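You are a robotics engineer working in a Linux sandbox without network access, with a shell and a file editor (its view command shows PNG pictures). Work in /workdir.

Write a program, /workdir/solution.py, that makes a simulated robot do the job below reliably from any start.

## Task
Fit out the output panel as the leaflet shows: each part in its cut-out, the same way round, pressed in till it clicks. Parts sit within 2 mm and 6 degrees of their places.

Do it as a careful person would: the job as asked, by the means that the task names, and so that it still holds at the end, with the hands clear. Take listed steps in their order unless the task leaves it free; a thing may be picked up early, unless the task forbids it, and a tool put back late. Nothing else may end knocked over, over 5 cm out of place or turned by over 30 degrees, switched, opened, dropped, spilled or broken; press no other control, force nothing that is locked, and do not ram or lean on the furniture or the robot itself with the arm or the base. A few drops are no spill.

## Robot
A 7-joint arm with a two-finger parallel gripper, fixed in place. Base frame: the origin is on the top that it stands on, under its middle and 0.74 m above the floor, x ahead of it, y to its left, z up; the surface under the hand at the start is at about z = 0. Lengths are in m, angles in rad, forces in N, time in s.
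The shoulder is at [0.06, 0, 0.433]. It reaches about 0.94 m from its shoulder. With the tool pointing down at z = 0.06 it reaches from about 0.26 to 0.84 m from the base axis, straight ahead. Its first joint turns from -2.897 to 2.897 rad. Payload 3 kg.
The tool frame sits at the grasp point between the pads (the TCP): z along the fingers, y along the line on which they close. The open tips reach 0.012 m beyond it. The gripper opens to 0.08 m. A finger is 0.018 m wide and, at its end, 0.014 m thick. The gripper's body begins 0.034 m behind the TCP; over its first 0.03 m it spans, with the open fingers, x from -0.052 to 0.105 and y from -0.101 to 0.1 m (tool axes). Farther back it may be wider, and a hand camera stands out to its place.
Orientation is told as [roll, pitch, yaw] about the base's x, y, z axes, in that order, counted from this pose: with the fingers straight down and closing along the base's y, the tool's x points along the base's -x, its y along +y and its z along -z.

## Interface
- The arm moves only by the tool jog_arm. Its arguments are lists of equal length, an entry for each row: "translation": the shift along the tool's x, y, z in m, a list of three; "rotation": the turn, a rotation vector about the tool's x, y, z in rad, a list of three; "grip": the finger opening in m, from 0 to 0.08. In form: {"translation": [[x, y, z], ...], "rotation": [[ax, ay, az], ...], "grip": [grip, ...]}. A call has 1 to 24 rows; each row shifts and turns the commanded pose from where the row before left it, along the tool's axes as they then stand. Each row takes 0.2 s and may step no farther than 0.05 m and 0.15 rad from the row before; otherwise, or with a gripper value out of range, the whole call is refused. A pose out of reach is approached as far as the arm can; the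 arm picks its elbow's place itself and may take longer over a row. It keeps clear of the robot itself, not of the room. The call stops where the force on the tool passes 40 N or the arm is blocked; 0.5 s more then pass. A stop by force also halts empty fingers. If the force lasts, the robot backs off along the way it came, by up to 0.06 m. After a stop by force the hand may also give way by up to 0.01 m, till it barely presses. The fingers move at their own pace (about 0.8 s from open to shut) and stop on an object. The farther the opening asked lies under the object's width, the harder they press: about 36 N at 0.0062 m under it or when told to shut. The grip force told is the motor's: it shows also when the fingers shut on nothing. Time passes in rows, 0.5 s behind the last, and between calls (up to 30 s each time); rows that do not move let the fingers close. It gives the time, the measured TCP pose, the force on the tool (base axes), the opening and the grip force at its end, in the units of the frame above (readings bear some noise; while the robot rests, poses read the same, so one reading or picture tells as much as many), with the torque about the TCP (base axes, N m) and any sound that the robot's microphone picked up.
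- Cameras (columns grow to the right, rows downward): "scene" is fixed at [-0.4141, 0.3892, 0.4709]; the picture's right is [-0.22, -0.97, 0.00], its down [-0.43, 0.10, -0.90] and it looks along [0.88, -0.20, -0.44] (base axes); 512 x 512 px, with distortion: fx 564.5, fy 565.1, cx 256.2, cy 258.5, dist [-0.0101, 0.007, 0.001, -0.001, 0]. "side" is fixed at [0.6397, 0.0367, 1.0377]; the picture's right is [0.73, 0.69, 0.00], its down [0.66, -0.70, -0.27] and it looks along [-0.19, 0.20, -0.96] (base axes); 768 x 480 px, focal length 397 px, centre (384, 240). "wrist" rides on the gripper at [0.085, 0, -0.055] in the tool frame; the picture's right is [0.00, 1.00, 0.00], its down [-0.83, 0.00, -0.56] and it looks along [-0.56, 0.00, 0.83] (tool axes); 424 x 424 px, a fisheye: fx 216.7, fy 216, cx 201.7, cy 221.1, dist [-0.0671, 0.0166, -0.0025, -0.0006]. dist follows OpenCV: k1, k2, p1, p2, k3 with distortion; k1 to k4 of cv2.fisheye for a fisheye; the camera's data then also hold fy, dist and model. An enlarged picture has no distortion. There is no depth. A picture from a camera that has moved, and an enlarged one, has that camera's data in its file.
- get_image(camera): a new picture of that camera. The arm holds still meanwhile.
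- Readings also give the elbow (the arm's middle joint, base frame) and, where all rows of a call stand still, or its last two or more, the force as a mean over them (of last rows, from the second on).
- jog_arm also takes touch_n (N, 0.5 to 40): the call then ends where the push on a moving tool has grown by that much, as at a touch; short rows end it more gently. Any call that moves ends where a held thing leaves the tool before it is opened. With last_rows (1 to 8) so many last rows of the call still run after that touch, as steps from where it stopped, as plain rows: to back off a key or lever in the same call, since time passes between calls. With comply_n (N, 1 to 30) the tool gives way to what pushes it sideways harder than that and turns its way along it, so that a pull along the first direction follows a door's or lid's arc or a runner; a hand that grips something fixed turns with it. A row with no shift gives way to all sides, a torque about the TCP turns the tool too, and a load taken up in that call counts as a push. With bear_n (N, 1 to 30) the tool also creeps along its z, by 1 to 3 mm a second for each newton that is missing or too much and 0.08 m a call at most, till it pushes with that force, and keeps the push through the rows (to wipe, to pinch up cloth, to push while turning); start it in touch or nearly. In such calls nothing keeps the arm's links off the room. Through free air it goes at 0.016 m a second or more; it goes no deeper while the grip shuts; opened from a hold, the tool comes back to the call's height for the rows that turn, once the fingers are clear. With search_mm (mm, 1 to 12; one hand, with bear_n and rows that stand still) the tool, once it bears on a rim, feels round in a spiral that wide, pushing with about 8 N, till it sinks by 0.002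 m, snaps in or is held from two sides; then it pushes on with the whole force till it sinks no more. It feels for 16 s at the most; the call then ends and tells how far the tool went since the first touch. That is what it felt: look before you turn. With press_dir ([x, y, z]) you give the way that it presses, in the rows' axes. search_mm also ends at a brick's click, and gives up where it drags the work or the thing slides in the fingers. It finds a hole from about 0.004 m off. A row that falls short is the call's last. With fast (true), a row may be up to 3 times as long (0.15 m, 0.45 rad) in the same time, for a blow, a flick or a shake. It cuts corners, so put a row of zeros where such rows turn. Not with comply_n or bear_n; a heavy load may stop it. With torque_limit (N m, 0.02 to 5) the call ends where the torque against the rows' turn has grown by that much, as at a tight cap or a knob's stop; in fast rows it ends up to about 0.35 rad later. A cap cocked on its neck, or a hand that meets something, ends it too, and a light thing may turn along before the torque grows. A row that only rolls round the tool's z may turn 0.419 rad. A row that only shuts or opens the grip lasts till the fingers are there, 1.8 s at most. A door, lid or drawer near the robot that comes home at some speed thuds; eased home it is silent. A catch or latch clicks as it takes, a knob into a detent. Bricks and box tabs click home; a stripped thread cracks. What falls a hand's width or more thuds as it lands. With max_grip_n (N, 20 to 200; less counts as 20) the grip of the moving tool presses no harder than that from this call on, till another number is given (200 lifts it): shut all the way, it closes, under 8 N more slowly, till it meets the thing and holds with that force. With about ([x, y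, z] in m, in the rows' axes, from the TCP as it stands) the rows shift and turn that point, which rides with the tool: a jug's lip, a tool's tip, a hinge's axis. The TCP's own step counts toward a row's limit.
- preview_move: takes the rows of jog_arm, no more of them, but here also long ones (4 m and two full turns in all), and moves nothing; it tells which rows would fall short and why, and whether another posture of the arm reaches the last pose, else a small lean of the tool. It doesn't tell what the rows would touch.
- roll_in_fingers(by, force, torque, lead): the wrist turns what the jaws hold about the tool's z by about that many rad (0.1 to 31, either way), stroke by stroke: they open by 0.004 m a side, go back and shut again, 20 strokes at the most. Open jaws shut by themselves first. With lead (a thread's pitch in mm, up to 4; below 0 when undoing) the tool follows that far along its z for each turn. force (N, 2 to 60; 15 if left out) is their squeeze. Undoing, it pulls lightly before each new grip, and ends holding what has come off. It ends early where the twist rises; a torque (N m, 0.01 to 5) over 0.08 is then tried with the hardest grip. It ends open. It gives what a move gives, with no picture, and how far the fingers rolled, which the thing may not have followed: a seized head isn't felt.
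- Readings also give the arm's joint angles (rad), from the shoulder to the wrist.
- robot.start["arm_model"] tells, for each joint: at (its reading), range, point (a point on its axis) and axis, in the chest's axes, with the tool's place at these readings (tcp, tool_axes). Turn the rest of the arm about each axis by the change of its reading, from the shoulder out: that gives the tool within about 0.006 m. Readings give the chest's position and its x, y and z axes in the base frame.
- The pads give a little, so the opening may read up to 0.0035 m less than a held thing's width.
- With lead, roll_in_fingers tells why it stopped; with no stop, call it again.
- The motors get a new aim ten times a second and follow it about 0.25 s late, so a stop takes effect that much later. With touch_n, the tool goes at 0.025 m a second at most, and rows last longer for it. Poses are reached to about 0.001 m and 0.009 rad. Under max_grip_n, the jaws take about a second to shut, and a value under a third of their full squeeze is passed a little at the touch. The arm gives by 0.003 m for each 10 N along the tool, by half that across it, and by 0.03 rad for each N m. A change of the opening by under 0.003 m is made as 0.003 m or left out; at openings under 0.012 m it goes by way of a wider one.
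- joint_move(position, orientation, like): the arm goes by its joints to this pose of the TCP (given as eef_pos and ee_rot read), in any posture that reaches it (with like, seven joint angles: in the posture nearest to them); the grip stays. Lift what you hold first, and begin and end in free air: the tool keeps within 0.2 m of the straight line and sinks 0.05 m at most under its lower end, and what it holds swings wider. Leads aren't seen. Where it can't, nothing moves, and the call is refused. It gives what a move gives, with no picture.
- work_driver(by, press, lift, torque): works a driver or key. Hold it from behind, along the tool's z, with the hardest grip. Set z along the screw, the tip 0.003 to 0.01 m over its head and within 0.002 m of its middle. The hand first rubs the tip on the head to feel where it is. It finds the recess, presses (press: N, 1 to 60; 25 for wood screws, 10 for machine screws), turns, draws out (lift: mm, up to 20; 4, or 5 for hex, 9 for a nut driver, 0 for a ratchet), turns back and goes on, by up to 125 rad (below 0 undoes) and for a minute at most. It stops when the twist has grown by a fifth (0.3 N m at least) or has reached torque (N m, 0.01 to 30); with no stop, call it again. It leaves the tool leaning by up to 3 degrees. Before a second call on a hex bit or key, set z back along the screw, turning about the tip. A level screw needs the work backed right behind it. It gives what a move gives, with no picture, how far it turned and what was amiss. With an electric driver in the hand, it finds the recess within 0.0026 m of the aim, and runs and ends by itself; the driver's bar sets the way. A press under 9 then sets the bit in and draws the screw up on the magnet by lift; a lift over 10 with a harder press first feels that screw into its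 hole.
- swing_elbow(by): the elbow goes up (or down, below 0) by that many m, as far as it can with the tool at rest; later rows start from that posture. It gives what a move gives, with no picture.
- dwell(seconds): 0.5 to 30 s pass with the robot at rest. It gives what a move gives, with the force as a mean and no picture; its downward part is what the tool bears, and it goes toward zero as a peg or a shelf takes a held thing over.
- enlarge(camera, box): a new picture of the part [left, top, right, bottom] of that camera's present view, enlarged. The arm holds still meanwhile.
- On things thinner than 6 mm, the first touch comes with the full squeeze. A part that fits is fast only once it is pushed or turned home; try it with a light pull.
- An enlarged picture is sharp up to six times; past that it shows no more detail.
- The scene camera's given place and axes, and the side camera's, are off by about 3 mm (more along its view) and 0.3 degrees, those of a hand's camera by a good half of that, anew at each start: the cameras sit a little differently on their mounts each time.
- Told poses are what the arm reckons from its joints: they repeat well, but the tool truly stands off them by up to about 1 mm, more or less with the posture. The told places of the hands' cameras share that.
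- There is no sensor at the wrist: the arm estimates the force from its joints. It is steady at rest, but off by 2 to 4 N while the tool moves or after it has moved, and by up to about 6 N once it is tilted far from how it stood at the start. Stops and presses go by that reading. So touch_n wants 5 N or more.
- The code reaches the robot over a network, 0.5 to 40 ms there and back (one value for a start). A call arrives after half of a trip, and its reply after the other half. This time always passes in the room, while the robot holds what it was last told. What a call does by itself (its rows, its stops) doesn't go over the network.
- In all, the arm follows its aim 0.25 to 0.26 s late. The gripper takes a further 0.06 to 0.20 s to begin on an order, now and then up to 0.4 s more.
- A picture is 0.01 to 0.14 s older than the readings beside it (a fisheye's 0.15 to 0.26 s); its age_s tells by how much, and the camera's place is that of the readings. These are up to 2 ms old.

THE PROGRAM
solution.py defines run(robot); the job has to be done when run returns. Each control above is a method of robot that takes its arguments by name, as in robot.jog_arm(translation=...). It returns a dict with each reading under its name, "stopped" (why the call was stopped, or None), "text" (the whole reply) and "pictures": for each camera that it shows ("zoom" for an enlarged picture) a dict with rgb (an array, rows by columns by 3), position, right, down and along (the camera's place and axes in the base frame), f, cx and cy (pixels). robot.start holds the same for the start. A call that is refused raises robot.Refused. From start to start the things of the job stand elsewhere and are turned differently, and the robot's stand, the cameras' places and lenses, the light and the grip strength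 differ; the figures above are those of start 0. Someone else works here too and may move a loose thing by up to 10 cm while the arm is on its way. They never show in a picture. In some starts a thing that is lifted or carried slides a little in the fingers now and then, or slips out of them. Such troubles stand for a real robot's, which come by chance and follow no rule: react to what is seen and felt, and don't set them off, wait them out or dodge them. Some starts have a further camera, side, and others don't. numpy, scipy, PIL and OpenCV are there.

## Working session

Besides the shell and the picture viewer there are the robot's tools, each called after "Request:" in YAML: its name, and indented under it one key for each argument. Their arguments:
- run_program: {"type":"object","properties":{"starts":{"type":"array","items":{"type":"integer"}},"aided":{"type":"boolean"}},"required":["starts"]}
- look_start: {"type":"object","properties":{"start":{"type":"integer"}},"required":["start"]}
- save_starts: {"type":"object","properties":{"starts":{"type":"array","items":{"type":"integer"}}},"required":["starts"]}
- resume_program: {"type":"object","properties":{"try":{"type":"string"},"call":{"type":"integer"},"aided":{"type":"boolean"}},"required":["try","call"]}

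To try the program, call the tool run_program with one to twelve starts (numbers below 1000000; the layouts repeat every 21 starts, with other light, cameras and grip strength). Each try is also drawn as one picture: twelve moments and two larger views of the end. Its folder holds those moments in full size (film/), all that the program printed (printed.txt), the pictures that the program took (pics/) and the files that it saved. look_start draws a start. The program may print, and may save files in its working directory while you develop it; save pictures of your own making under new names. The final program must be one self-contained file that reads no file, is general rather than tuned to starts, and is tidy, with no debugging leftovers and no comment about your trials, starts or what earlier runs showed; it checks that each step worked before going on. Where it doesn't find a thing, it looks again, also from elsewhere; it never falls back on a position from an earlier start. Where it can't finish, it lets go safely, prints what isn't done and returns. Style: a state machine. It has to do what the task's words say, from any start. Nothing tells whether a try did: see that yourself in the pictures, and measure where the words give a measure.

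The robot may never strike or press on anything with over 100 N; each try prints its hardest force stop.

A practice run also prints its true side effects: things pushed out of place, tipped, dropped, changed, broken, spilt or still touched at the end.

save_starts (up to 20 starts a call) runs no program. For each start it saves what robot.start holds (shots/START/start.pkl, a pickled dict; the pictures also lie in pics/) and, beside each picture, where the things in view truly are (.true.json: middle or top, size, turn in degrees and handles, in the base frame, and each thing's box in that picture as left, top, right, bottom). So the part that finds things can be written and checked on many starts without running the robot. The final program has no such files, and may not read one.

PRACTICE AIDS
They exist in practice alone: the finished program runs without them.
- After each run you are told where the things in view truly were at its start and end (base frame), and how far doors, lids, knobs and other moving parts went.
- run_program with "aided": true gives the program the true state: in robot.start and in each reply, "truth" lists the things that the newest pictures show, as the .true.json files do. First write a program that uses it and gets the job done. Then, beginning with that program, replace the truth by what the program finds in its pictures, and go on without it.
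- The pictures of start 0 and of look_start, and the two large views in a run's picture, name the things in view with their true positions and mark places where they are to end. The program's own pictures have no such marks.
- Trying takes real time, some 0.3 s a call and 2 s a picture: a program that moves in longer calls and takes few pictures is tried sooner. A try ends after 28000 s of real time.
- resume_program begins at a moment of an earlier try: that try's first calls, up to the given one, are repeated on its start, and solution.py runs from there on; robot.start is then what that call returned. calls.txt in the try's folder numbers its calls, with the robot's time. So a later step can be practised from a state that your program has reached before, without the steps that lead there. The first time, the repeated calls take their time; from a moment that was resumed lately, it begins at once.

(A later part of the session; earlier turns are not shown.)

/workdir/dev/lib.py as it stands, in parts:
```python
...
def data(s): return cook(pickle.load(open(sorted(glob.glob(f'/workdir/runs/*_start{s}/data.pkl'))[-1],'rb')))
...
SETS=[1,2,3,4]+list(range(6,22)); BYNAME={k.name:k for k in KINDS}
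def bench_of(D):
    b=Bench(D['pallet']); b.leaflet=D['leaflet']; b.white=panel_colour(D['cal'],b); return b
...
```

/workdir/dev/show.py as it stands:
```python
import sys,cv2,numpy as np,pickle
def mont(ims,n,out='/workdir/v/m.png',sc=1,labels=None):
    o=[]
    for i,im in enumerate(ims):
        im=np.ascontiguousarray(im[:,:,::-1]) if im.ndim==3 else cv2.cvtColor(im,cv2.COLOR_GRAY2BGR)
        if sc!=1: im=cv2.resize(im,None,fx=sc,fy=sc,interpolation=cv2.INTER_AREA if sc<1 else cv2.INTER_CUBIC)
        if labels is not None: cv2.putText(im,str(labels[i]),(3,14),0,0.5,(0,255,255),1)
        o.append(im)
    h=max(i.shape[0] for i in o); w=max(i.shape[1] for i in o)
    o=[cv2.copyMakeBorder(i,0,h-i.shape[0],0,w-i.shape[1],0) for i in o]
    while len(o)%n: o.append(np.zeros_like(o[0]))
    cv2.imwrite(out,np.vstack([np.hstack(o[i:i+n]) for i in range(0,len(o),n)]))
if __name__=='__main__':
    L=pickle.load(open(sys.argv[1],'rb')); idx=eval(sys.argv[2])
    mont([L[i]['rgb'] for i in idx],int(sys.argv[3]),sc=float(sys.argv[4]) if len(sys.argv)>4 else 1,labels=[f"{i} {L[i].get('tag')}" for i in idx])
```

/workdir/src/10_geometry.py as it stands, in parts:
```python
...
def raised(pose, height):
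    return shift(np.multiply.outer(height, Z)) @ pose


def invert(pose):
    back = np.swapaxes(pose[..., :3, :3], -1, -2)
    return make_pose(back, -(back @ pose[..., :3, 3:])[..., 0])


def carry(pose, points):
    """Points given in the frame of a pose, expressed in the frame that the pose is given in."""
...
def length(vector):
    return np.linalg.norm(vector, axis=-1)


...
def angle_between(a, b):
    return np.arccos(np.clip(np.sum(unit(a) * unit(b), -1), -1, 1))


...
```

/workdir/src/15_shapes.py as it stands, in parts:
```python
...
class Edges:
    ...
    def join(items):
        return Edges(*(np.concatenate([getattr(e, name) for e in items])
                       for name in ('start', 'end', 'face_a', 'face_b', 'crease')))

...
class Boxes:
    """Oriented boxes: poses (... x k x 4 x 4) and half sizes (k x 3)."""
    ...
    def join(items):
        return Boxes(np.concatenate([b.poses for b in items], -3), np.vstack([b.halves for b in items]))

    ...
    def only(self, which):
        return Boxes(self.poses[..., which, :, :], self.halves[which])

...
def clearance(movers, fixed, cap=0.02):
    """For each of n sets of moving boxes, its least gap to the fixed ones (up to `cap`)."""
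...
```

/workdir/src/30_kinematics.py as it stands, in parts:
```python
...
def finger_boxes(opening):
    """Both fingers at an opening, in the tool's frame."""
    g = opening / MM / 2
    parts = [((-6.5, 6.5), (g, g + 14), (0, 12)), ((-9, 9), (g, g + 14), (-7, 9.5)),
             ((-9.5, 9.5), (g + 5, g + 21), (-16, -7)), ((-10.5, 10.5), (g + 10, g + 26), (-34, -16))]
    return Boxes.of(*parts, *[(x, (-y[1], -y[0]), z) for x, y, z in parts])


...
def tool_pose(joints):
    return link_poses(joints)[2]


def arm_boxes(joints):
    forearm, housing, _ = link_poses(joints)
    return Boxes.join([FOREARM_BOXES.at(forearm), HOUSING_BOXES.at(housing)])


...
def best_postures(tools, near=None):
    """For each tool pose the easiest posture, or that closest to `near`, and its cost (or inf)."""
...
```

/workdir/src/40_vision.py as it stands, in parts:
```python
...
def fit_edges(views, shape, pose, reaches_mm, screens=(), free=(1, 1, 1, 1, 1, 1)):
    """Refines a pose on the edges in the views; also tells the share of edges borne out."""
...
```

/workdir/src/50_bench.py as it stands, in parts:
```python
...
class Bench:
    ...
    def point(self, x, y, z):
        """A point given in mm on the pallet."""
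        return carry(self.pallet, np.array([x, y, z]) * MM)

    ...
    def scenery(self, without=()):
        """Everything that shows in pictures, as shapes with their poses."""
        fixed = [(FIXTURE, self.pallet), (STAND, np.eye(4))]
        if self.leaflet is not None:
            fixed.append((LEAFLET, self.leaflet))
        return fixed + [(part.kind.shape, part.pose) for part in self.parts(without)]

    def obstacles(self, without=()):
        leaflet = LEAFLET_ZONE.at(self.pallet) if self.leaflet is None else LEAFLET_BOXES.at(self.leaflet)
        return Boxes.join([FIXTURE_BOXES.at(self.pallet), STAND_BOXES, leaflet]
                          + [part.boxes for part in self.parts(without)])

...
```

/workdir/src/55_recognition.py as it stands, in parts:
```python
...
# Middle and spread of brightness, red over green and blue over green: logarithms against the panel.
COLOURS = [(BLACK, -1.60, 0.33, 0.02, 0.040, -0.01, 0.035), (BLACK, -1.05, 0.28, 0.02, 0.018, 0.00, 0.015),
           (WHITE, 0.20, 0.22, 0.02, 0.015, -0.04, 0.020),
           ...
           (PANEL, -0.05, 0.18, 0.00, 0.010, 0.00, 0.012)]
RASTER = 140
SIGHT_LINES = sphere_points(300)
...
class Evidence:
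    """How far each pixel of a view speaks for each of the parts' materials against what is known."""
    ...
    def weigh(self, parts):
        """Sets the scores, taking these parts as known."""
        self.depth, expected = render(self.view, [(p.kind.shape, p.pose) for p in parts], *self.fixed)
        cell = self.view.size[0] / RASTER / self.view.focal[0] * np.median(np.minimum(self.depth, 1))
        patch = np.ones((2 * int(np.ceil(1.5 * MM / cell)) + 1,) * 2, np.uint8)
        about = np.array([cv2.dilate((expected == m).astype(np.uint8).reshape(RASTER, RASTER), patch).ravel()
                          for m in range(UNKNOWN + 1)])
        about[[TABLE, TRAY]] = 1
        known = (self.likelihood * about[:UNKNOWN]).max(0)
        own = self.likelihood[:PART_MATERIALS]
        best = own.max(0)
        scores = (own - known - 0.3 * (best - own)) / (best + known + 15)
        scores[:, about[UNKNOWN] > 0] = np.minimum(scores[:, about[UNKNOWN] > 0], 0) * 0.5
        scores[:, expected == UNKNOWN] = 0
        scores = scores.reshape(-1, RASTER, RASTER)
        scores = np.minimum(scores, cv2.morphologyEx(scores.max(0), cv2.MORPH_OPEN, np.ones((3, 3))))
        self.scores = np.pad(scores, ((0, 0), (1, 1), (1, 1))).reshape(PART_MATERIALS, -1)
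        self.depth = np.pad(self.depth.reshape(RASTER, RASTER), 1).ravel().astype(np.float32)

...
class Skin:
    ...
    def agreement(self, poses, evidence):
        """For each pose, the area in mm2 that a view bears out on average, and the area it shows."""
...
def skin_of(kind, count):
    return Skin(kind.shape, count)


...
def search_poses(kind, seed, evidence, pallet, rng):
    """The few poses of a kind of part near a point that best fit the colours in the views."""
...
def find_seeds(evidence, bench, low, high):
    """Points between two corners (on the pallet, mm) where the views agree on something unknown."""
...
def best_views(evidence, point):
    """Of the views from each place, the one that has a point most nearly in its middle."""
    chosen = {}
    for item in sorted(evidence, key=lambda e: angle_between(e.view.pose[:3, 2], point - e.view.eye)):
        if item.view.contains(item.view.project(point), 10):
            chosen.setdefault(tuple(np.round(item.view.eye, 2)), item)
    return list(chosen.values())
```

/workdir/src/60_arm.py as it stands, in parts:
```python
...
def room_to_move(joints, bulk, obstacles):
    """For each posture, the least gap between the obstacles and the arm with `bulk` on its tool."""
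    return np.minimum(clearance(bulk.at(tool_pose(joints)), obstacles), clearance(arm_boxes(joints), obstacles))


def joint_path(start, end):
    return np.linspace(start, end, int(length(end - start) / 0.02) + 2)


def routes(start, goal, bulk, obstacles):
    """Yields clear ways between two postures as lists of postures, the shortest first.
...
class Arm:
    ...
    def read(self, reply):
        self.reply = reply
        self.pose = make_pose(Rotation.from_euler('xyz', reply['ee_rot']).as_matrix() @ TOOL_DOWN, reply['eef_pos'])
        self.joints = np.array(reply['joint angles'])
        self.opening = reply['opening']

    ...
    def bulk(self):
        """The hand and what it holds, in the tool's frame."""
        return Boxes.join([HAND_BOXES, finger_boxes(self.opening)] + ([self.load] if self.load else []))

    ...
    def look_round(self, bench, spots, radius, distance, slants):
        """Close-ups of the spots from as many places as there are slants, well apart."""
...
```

View /workdir/v/m.png

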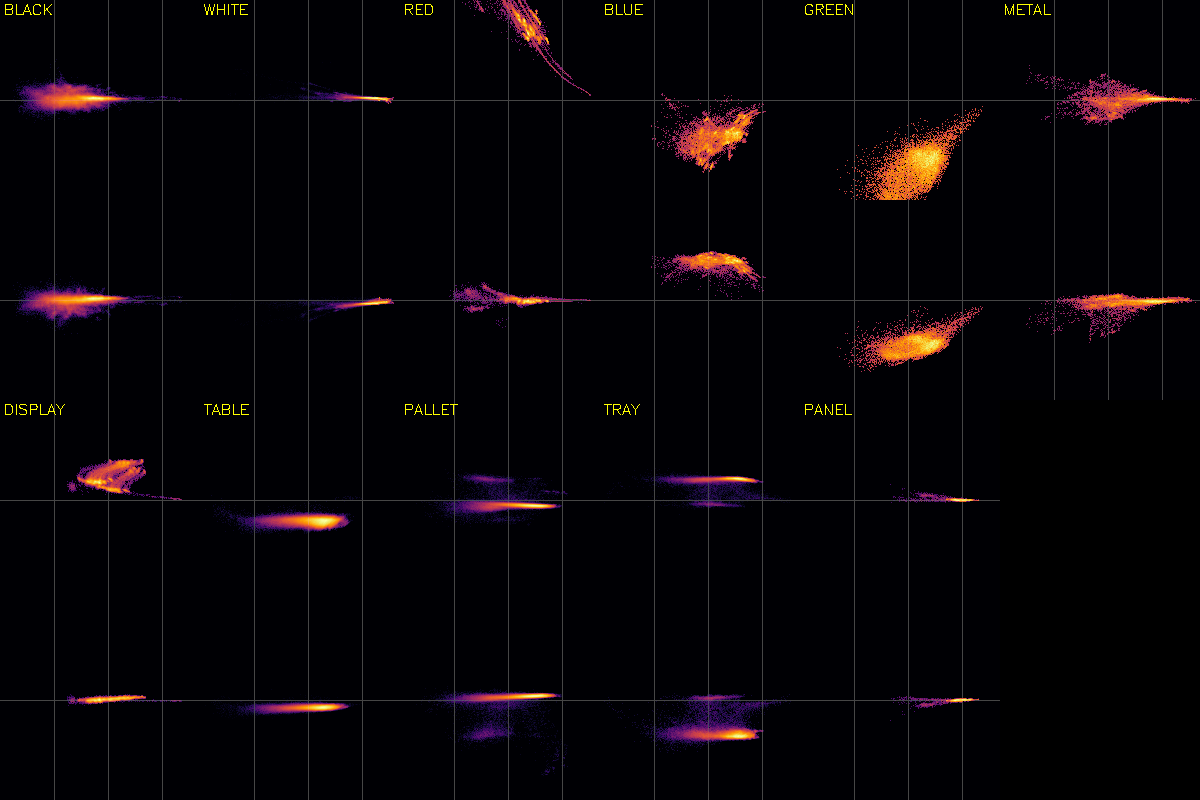

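```bash
cd /workdir; export OMP_NUM_THREADS=1 OPENBLAS_NUM_THREADS=1; python3 - <<'E'
import re
p='/workdir/src/55_recognition.py'; s=open(p).read()
a=s.index('COLOURS = ['); b=s.index('RASTER =')
s=s[:a]+'''COLOURS = [(BLACK, -1.75, 0.28, 0.00, 0.050, -0.01, 0.030), (BLACK, -1.20, 0.26, 0.02, 0.014, 0.015, 0.012),
           (WHITE, 0.18, 0.20, 0.02, 0.012, -0.04, 0.016),
           (RED, -1.10, 0.30, 1.45, 0.280, 0.01, 0.040), (RED, -0.55, 0.25, 0.85, 0.200, -0.015, 0.020),
           (BLUE, -1.05, 0.28, -0.57, 0.150, 0.52, 0.060), (BLUE, -0.50, 0.20, -0.40, 0.110, 0.46, 0.080),
           (GREEN, -1.10, 0.32, -1.14, 0.180, -0.68, 0.060), (GREEN, -0.65, 0.26, -0.75, 0.140, -0.53, 0.080),
           (METAL, -0.40, 0.45, 0.00, 0.050, -0.02, 0.030),
           (DISPLAY, -1.00, 0.28, 0.27, 0.110, 0.01, 0.015),
           (TABLE, -0.85, 0.32, -0.27, 0.038, -0.095, 0.018),
           (PALLET, -0.65, 0.33, -0.073, 0.014, 0.048, 0.015),
           (TRAY, -0.55, 0.30, 0.27, 0.018, -0.46, 0.035),
           (PANEL, -0.04, 0.17, 0.00, 0.009, 0.00, 0.010)]
'''+s[b:]
s=s.replace('(best + known + 15)','(best + known + 4)')
open(p,'w').write(s)
E
cat > dev/r3.py <<'E'
from lib import *
rng=np.random.default_rng(0); R=pickle.load(open('/tmp/poses.pkl','rb')); rows=[]
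mode=sys.argv[1]
for s in SETS:
    D=data(s); b=bench_of(D); ims=[]
    if mode=='s':
        EE={z:[Evidence(v,b) for v in D[z]] for z in 'LR'}; t0=time.time()
        SS={'L':find_seeds(EE['L'],b,(-450,-220,3),(-50,220,75)),'R':find_seeds(EE['R'],b,(70,-220,3),(470,220,75))}
        extra=[(carry(invert(b.pallet),x)/MM).round() for z in 'LR' for x in SS[z] if min(length(x-np.array(t['centre'])) for t,V in D['parts'])>0.025]
        print(s,len(SS['L']),len(SS['R']),extra,round(time.time()-t0,2))
    for (t,V),p0 in zip(D['parts'],R[s]):
        k0=BYNAME[t['name']]; c=np.array(t['centre']); cp=carry(invert(b.pallet),c)/MM
        if mode=='s': z='L' if cp[0]<0 else 'R'; seeds=SS[z]; E=best_views(EE[z],c); V=[e.view for e in E]
        else: E=[Evidence(v,b) for v in V]; seeds=find_seeds(E,b,(cp[0]-45,cp[1]-45,3),(cp[0]+45,cp[1]+45,75))
        seed=min(seeds,key=lambda x:length(x-c)) if seeds else c+1
        if length(seed-c)>0.02: print('  no seed',s,k0.name,cp.round(),len(E),length(seed-c)); seed=c
        for k in KINDS:
            P=search_poses(k,seed,E,b.pallet,rng); out=[]
            for p in P[:3]:
                p2,sup=fit_edges(V,k.shape,p,(2,1.5,1,0.7),b.scenery()); a,sh=skin_of(k,400).agreement(p2[None],E); out.append((sup,a[0]/sh[0],p2,a[0]))
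            sup,ag,p,a=max(out,key=lambda o:o[0]+o[1])
            rows.append((s,tuple(cp.round()),k0.name,k.name,sup,ag,a,length(carry(p,k.shape.middle)-c)/MM,angle_between(p[:3,2],p0[:3,2])/DEG,len(E)))
pickle.dump(rows,open(f'/tmp/rows{mode}.pkl','wb'))
E
cd dev; python3 r3.py c > /tmp/c.txt & python3 r3.py s; wait; cat /tmp/c.txt
cat > r4.py <<'E'
import pickle,numpy as np
for mode in 'cs':
    rows=pickle.load(open(f'/tmp/rows{mode}.pkl','rb')); print(mode)
    G=[rows[i:i+6] for i in range(0,len(rows),6)]
    good=[r for r in rows if r[2]==r[3]]; bad=[r for r in rows if r[2]!=r[3]]
    for n,x in (('good',good),('bad',bad)): print(n,'sup',np.percentile([r[4] for r in x],(0,2,10,50,90,98,100)).round(2),'ag',np.percentile([r[5] for r in x],(0,2,10,50,90,98,100)).round(2))
    for r in good:
        if r[7]>2.5 or r[8]>5: print('  off',r[:3],np.round(r[4:],2))
    M=[]
    for g in G:
        f=lambda r:r[6]*(r[4]+0.1)
        a=[r for r in g if r[2]==r[3]][0]; b=max([r for r in g if r[2]!=r[3]],key=f); M.append(f(a)/f(b))
        if M[-1]<1.4: print('  close',a[0],np.array(a[1]),a[2],np.round(a[4:7],2),b[3],np.round(b[4:8],2))
    print(np.percentile(M,(0,5,50)))
E
python3 r4.py
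```

```text
1 2 5 [] 0.62
c
good sup [0.53 0.54 0.63 0.79 0.89 0.92 0.95] ag [0.61 0.63 0.73 0.85 0.9  0.93 0.93]
bad sup [0.   0.16 0.21 0.28 0.38 0.44 0.54] ag [-0.75 -0.05  0.05  0.27  0.64  0.73  0.99]
[1.4011606  2.42436143 5.30324769]/workdir/dev/r3.py:20: RuntimeWarning: invalid value encountered in scalar divide
  p2,sup=fit_edges(V,k.shape,p,(2,1.5,1,0.7),b.scenery()); a,sh=skin_of(k,400).agreement(p2[None],E); out.append((sup,a[0]/sh[0],p2,a[0]))
Traceback (most recent call last):
  File "/workdir/dev/r3.py", line 8, in <module>
    SS={'L':find_seeds(EE['L'],b,(-450,-220,3),(-50,220,75)),'R':find_seeds(EE['R'],b,(70,-220,3),(470,220,75))}
                                                                 ~~~~~~~~~~^^^^^^^^^^^^^^^^^^^^^^^^^^^^^^^^^^^^
  File "/workdir/src/55_recognition.py", line 181, in find_seeds
    solid = free & (np.sum(votes > 0.3, 0) >= 2) & (votes.min(0) > -0.3)
                                                    ~~~~~~~~~^^^
ValueError: zero-size array to reduction operation minimum which has no identity
/workdir/dev/r3.py:20: RuntimeWarning: invalid value encountered in scalar divide
  p2,sup=fit_edges(V,k.shape,p,(2,1.5,1,0.7),b.scenery()); a,sh=skin_of(k,400).agreement(p2[None],E); out.append((sup,a[0]/sh[0],p2,a[0]))
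Traceback (most recent call last):
  File "/workdir/dev/r4.py", line 3, in <module>
    rows=pickle.load(open(f'/tmp/rows{mode}.pkl','rb')); print(mode)
                     ~~~~^^^^^^^^^^^^^^^^^^^^^^^^^^^^^
FileNotFoundError: [Errno 2] No such file or directory: '/tmp/rowss.pkl'
```

```bash
cd /workdir/dev; python3 -c "
from lib import *
for s in SETS:
    D=data(s); print(s,[len(D[k]) for k in ('leaf','cal','L','R')],[len(V) for t,V in D['parts']])
"; grep -c REFUSED ../runs/*/log.txt | grep -v ':0'; ls -d ../runs/*_start2; cut -c1-200 $(ls -d ../runs/*_start2 | tail -1)/log.txt | head -40
```

```text
1 [4, 8, 12, 12] [3, 3, 3, 3, 3, 3, 3]
2 [4, 8, 12, 0] [3, 3, 3, 3, 3, 3, 3]
3 [4, 8, 12, 12] [3, 3, 3, 3, 3, 3, 3]
4 [4, 8, 12, 12] [3, 3, 3, 3, 3, 3, 3]
6 [4, 8, 12, 12] [3, 3, 3, 3, 3, 3, 3]
7 [4, 8, 12, 12] [3, 3, 3, 3, 3, 3, 3]
8 [4, 8, 12, 12] [3, 3, 3, 3, 3, 3, 3]
9 [4, 8, 12, 12] [3, 3, 3, 3, 3, 3, 3]
10 [4, 8, 12, 12] [3, 3, 3, 3, 3, 3, 3]
11 [4, 8, 12, 12] [3, 3, 3, 3, 3, 3, 3]
12 [4, 8, 12, 12] [3, 3, 3, 3, 3, 3, 3]
13 [4, 8, 12, 12] [3, 3, 3, 3, 3, 3, 3]
14 [4, 8, 12, 12] [3, 3, 3, 3, 3, 3, 3]
15 [4, 8, 12, 12] [3, 3, 3, 3, 3, 3, 3]
16 [4, 8, 8, 0] [3, 3, 3, 3, 3, 3, 3]
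17 [4, 8, 12, 12] [3, 3, 3, 3, 3, 3, 3]
18 [4, 8, 12, 12] [3, 3, 3, 3, 3, 3, 3]
19 [4, 8, 12, 12] [3, 3, 3, 3, 3, 3, 3]
20 [4, 8, 12, 12] [3, 3, 3, 3, 3, 3, 3]
21 [4, 8, 12, 12] [3, 3, 3, 3, 3, 3, 3]
../runs/012_start5/log.txt:246
../runs/010_start2
  #1 jog_arm t=1.3 real=0+0.8 {'n': 1, 'g': 0.0} [0.2274, -0.4113, 0.38] F=[-1.5, -1.0, -0.7] op=0.0 
  #2 dwell t=2.3 real=1+0.7 {'seconds': 0.5} [0.2274, -0.4113, 0.38] F=[-1.4, -1.0, -0.8] op=0.0 {'mean force': [-1.47, -0.87, -0.85]}
  #3 get_image t=None real=1+0.5 {'camera': 'wrist'} None F=None op=None {'taken': ''}
  #4 joint_move t=5.5 real=2+2.2 {} [0.5336, -0.0878, 0.4815] F=[-0.4, -0.4, -0.3] op=0.0 dq=0.00 q=[-0.03, -0.26, -0.15, 2.24, -0.0, 1.11, -0.7] 
  #5 dwell t=6.5 real=5+0.8 {'seconds': 0.5} [0.5335, -0.0881, 0.4814] F=[-0.1, -0.5, 0.0] op=0.0 {'mean force': [-0.19, -0.56, -0.34]}
  #6 enlarge t=None real=5+0.6 {'camera': 'wrist', 'box': [170, 56, 348, 234]} None F=None op=None {'1.31 times; it has an f, cx and cy of its own': ''}
  #7 enlarge t=None real=6+0.4 {'camera': 'wrist', 'box': [66, 86, 235, 255]} None F=None op=None {'1.72 times; it has an f, cx and cy of its own': ''}
  #8 joint_move t=10.7 real=7+2.8 {} [0.6764, -0.0515, 0.4816] F=[-1.5, -0.4, 0.1] op=0.0 dq=0.03 q=[-0.08, 0.23, 0.0, 1.63, -0.01, 1.35, -3.22] 
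  #9 dwell t=11.7 real=9+0.9 {'seconds': 0.5} [0.6764, -0.0515, 0.4817] F=[-1.3, -0.3, 0.1] op=0.0 {'mean force': [-1.22, -0.36, 0.25]}
  #10 enlarge t=None real=10+0.5 {'camera': 'wrist', 'box': [82, 109, 248, 275]} None F=None op=None {'2.00 times; it has an f, cx and cy of its own': ''}
  #11 enlarge t=None real=11+0.5 {'camera': 'wrist', 'box': [148, 23, 338, 213]} None F=None op=None {'0.77 times; it has an f, cx and cy of its own': ''}
  #12 joint_move t=13.7 real=11+1.4 {} [0.4885, -0.2118, 0.1954] F=[-1.0, -0.7, -1.9] op=0.0 dq=0.01 q=[-0.5, 0.32, 0.04, 2.29, 0.01, 0.78, -3.08] 
  #13 dwell t=14.8 real=13+0.6 {'seconds': 0.5} [0.4886, -0.2118, 0.1953] F=[-0.7, -1.0, -1.8] op=0.0 {'mean force': [-0.72, -1.05, -1.89]}
  #14 enlarge t=None real=13+0.6 {'camera': 'wrist', 'box': [135, 162, 240, 267]} None F=None op=None {'3.77 times; it has an f, cx and cy of its own': ''}
  #15 enlarge t=None real=14+0.4 {'camera': 'wrist', 'box': [145, 41, 297, 193]} None F=None op=None {'1.59 times; it has an f, cx and cy of its own': ''}
  #16 joint_move t=19.4 real=14+3.0 {} [0.4706, -0.1971, 0.1984] F=[0.0, -0.7, 0.3] op=0.0 dq=0.06 q=[-0.37, 0.2, -0.07, 2.54, 0.04, 0.42, -0.21] 
  #17 dwell t=20.4 real=17+0.8 {'seconds': 0.5} [0.4706, -0.1972, 0.1984] F=[-0.1, -0.8, 0.6] op=0.0 {'mean force': [-0.09, -0.87, 0.43]}
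  #18 enlarge t=None real=18+0.5 {'camera': 'wrist', 'box': [168, 52, 304, 187]} None F=None op=None {'1.83 times; it has an f, cx and cy of its own': ''}
  #19 enlarge t=None real=19+0.5 {'camera': 'wrist', 'box': [116, 161, 229, 274]} None F=None op=None {'3.40 times; it has an f, cx and cy of its own': ''}
  #20 joint_move t=24.2 real=19+2.5 {} [0.4454, -0.2568, 0.185] F=[-1.6, -0.8, -1.3] op=0.0 dq=0.01 q=[-0.85, 0.33, 0.15, 2.35, 0.56, 0.77, -2.48] 
  #21 dwell t=25.2 real=22+0.6 {'seconds': 0.5} [0.4454, -0.2569, 0.1849] F=[-1.4, -0.9, -1.4] op=0.0 {'mean force': [-1.38, -0.99, -1.23]}
  #22 enlarge t=None real=22+0.7 {'camera': 'wrist', 'box': [194, 134, 305, 245]} None F=None op=None {'3.22 times; it has an f, cx and cy of its own': ''}
  #23 enlarge t=None real=23+0.5 {'camera': 'wrist', 'box': [75, 83, 210, 218]} None F=None op=None {'2.10 times; it has an f, cx and cy of its own': ''}
  #24 joint_move t=26.8 real=24+1.0 {} [0.4619, -0.1868, 0.1982] F=[-0.5, 0.6, -0.6] op=0.0 dq=0.03 q=[-0.38, 0.17, -0.05, 2.59, -0.01, 0.37, -1.99] 
  #25 dwell t=27.8 real=25+0.7 {'seconds': 0.5} [0.4617, -0.1871, 0.198] F=[-0.5, 0.3, -0.7] op=0.0 {'mean force': [-0.58, 0.44, -0.66]}
  #26 enlarge t=None real=25+0.5 {'camera': 'wrist', 'box': [186, 153, 300, 267]} None F=None op=None {'3.28 times; it has an f, cx and cy of its own': ''}
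  #27 enlarge t=None real=26+0.4 {'camera': 'wrist', 'box': [89, 63, 222, 196]} None F=None op=None {'1.94 times; it has an f, cx and cy of its own': ''}
  #28 joint_move t=29.8 real=26+1.2 {} [0.6497, -0.2217, 0.2136] F=[-0.7, -0.9, -0.7] op=0.0 dq=0.01 q=[-0.49, 0.53, 0.1, 1.93, 0.3, 0.67, -1.69] 
  #29 dwell t=30.8 real=28+0.6 {'seconds': 0.5} [0.6495, -0.2217, 0.2139] F=[-0.8, -0.9, -0.6] op=0.0 {'mean force': [-0.58, -0.95, -0.65]}
  #30 enlarge t=None real=28+0.6 {'camera': 'wrist', 'box': [148, 172, 250, 274]} None F=None op=None {'3.95 times; it has an f, cx and cy of its own': ''}
  #31 joint_move t=33.6 real=29+1.9 {} [0.3593, 0.0105, 0.4279] F=[-0.1, -0.6, -0.3] op=0.0 dq=0.01 q=[0.2, -0.79, -0.14, 2.76, -0.12, 1.22, -3.26] 
  #32 dwell t=34.7 real=31+0.6 {'seconds': 0.5} [0.3593, 0.0104, 0.4279] F=[0.1, -0.6, -0.2] op=0.0 {'mean force': [0.04, -0.52, -0.11]}
  #33 enlarge t=None real=31+0.4 {'camera': 'wrist', 'box': [142, 161, 235, 254]} None F=None op=None {'4.29 times; it has an f, cx and cy of its own': ''}
  #34 enlarge t=None real=32+0.4 {'camera': 'wrist', 'box': [93, 94, 195, 196]} None F=None op=None {'2.91 times; it has an f, cx and cy of its own': ''}
  #35 enlarge t=None real=32+0.4 {'camera': 'wrist', 'box': [205, 127, 302, 224]} None F=None op=None {'3.62 times; it has an f, cx and cy of its own': ''}
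  #36 enlarge t=None real=33+0.4 {'camera': 'wrist', 'box': [156, 47, 271, 162]} None F=None op=None {'2.15 times; it has an f, cx and cy of its own': ''}
  #37 joint_move t=36.7 real=33+1.4 {} [0.5241, 0.0916, 0.5884] F=[-0.4, 0.1, -0.6] op=0.0 dq=0.02 q=[0.22, -0.3, -0.02, 2.0, -0.01, 1.4, -3.25] 
  #38 joint_move t=39.1 real=34+1.9 {} [0.2793, -0.1917, 0.2649] F=[0.9, -2.5, -2.8] op=0.0 dq=0.04 q=[-0.8, -0.22, -0.09, 2.77, 0.36, 1.04, -2.71] 
  #39 dwell t=40.1 real=36+0.6 {'seconds': 0.5} [0.2793, -0.1917, 0.2648] F=[0.7, -2.7, -1.9] op=0.0 {'mean force': [0.4, -2.54, -2.02]}
  #40 enlarge t=None real=37+0.4 {'camera': 'wrist', 'box': [209, 95, 338, 225]} None F=None op=None {'2.21 times; it has an f, cx and cy of its own': ''}
```

```bash
cd /workdir/dev; grep joint_move ../runs/010_start2/log.txt | sed -n 8,14p | cut -c1-200; grep joint_move ../runs/011_start16/log.txt | sed -n 7,12p | cut -c1-200; python3 -c "
from lib import *
for q in ([0.22, -0.3, -0.02, 2.0, -0.01, 1.4, -3.25],):pass
import re
for s,f in ((2,'../runs/010_start2/log.txt'),(16,'../runs/011_start16/log.txt')):
    D=data(s); b=bench_of(D); ob=b.obstacles()
    for l in open(f):
        if 'joint_move' in l:
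            q=np.array(eval(l[l.index(' q=[')+3:l.index(']',l.index(' q=['))+1])); bulk=Boxes.join([HAND_BOXES,finger_boxes(0)])
            a=[clearance(arm_boxes(q[None]),ob.only([i]))[0] for i in range(len(ob.halves))]; h=[clearance(bulk.at(tool_pose(q[None])),ob.only([i]))[0] for i in range(len(ob.halves))]
            if min(a+h)<0.018: print(s,l[:24],q,np.argmin(a),min(a),np.argmin(h),min(h))
"
```

```text
  #31 joint_move t=33.6 real=29+1.9 {} [0.3593, 0.0105, 0.4279] F=[-0.1, -0.6, -0.3] op=0.0 dq=0.01 q=[0.2, -0.79, -0.14, 2.76, -0.12, 1.22, -3.26] 
  #37 joint_move t=36.7 real=33+1.4 {} [0.5241, 0.0916, 0.5884] F=[-0.4, 0.1, -0.6] op=0.0 dq=0.02 q=[0.22, -0.3, -0.02, 2.0, -0.01, 1.4, -3.25] 
  #38 joint_move t=39.1 real=34+1.9 {} [0.2793, -0.1917, 0.2649] F=[0.9, -2.5, -2.8] op=0.0 dq=0.04 q=[-0.8, -0.22, -0.09, 2.77, 0.36, 1.04, -2.71] 
  #44 joint_move t=42.9 real=38+1.8 {} [0.2805, 0.2192, 0.222] F=[0.1, 1.6, 0.9] op=0.0 dq=0.01 q=[0.45, 0.12, 0.52, 2.58, -0.47, 1.18, -3.37] 
  #50 joint_move t=46.3 real=43+1.6 {} [0.3107, 0.1196, 0.1218] F=[1.1, 0.2, -1.5] op=0.0 dq=0.04 q=[0.31, 0.21, 0.1, 2.9, -0.17, 0.28, -3.09] 
  #53 joint_move t=50.7 real=46+2.3 {} [0.2763, 0.0738, 0.1303] F=[-0.4, -0.8, 0.0] op=0.0 dq=0.04 q=[0.66, 0.23, 0.04, 2.9, 1.87, 0.0, -3.0] 
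  #56 joint_move t=56.3 real=49+3.1 {} [0.2547, 0.1143, 0.1297] F=[0.4, -0.8, -0.6] op=0.0 dq=0.02 q=[1.07, 0.24, -0.13, 2.91, 1.88, 0.02, -0.16] 
  #28 joint_move t=29.9 real=26+1.2 {} [0.6433, -0.0248, 0.4142] F=[-1.8, -0.8, 0.3] op=0.0 dq=0.04 q=[-0.08, 0.1, 0.04, 2.0, -0.01, 1.0, -3.47] 
  #29 joint_move t=32.0 real=27+1.6 {} [0.7339, -0.1646, 0.2134] F=[-1.2, 0.3, 1.4] op=0.0 dq=0.02 q=[-0.29, 0.81, 0.01, 1.4, 0.17, 1.12, -2.46] 
  #32 joint_move t=35.1 real=30+1.4 {} [0.5757, 0.049, 0.4184] F=[-0.4, -1.0, 0.0] op=0.0 dq=0.04 q=[0.03, -0.01, 0.04, 2.09, 0.09, 1.18, -2.72] 
  #33 joint_move t=37.1 real=31+1.5 {} [0.3236, 0.116, 0.4282] F=[-0.3, -0.3, 1.3] op=0.0 dq=0.02 q=[0.4, -0.83, 0.01, 2.79, 0.02, 1.23, -3.0] 
  #39 joint_move t=40.7 real=36+1.7 {} [0.2456, 0.3246, 0.2219] F=[-0.6, -0.5, -0.2] op=0.0 dq=0.01 q=[0.89, 0.28, 0.29, 2.31, -0.35, 1.29, -3.29] 
  #45 joint_move t=44.7 real=41+1.9 {} [0.3157, 0.2154, 0.1297] F=[-0.1, -0.7, 0.9] op=0.0 dq=0.09 q=[0.66, 0.25, 0.02, 2.87, -0.09, 0.04, -3.16] 
```

```bash
cd /workdir/dev; cat > f1.py <<'E'
from lib import *
D=data(2); b=bench_of(D); q=np.array([0.45, 0.12, 0.52, 2.58, -0.47, 1.18, -3.37]); bulk=Boxes.join([HAND_BOXES,finger_boxes(0)]); ob=b.obstacles()
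print(room_to_move(q[None],bulk,ob), carry(invert(b.pallet),tool_pose(q)[:3,3]), carry(invert(b.pallet),b.leaflet[:3,3]))
class A(Arm):
    def __init__(s): s.joints=q; s.opening=0; s.load=None
    def travel(s,j,o):
        w=next(routes(s.joints,j,s.bulk,o),None); print(j,None if w is None else len(w)); return False
A().look_round(b,[b.point(270+i,j,15) for i in(-90,90) for j in (-100,100)],0.12,0.38,(20,20,35))
goal=np.array([-0.5,0.3,0,2,0,1,-1.])
lifted,cost=best_postures(raised(tool_pose(q),np.array([0.04,0.1,0.2])),q); print(lifted,cost)
for l in lifted: print(room_to_move(joint_path(q,l),bulk,ob)*1e3)
E
python3 f1.py
```

```text
[0.02] [-0.41   0.16   0.221] [-0.019  0.173  0.   ]
[-0.567  0.76  -0.003  1.21   0.     1.219 -3.188] None
[-0.596  0.755  0.014  1.219  0.     1.214 -2.942] None
[-0.625  0.736  0.03   1.253 -0.     1.196 -2.696] None
[-0.652  0.706  0.047  1.306 -0.     1.166 -2.449] None
[-0.677  0.668  0.062  1.374  0.     1.129 -2.198] None
[-0.733  0.769  0.271  1.222 -0.213  1.223 -3.333] None
[-0.698  0.625  0.076  1.448  0.     1.087 -1.945] None
[[-0.475 -0.071  1.468  2.588 -0.333  1.236 -3.513]
 [ 1.224 -0.15  -0.223  2.551 -0.392  1.432 -3.491]
 [ 1.608 -0.36  -0.547  2.421 -0.454  1.758 -3.46 ]] [ 8.861  5.468 12.649]
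[20. 20. 20. 20. 20. 20. 20. 20. 20. 20. 20. 20. 20. 20. 20. 20. 20. 20. 20. 20. 20. 20. 20. 20. 20. 20. 20. 20. 20. 20. 20. 20. 20. 20. 20. 20. 20. 20. 20. 20. 20. 20.
 20. 20. 20. 20. 20. 20. 20. 20. 20. 20. 20. 20. 20. 20. 20. 20. 20. 20. 20. 20. 20. 20. 20. 20. 20. 20. 20.]
[20.    20.    20.    20.    20.    20.    20.    20.    20.    20.    20.    20.    19.98  19.852 19.733 19.621 19.517 19.421 19.334 19.256 19.186 19.126 19.074 19.032
 19.    18.977 18.964 18.96  18.967 18.983 19.009 19.044 19.089 19.144 19.209 19.282 19.366 19.458 19.559 19.669 19.788 19.915 20.    20.    20.    20.    20.    20.
 20.    20.    20.    20.    20.    20.    20.    20.    20.    20.    20.   ]
[20.    20.    20.    20.    19.977 19.501 19.036 18.583 18.141 17.712 17.296 16.893 16.504 16.129 15.769 15.424 15.095 14.781 14.484 14.203 13.938 13.691 13.46  13.248
 13.052 12.874 12.714 12.572 12.447 12.341 12.252 12.181 12.128 12.093 12.075 12.074 12.09  12.123 12.173 12.239 12.321 12.419 12.531 12.659 12.8   12.956 13.125 13.306
 13.5   13.706 13.922 14.149 14.385 14.631 14.885 15.146 15.414 15.689 15.968 16.252 16.54  16.831 17.124 17.418 17.712 18.006 18.298 18.589 18.876 19.159 19.438 19.71
 19.976 20.    20.    20.    20.    20.    20.    20.    20.    20.    20.    20.    20.    20.    20.    20.    20.   ]
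```

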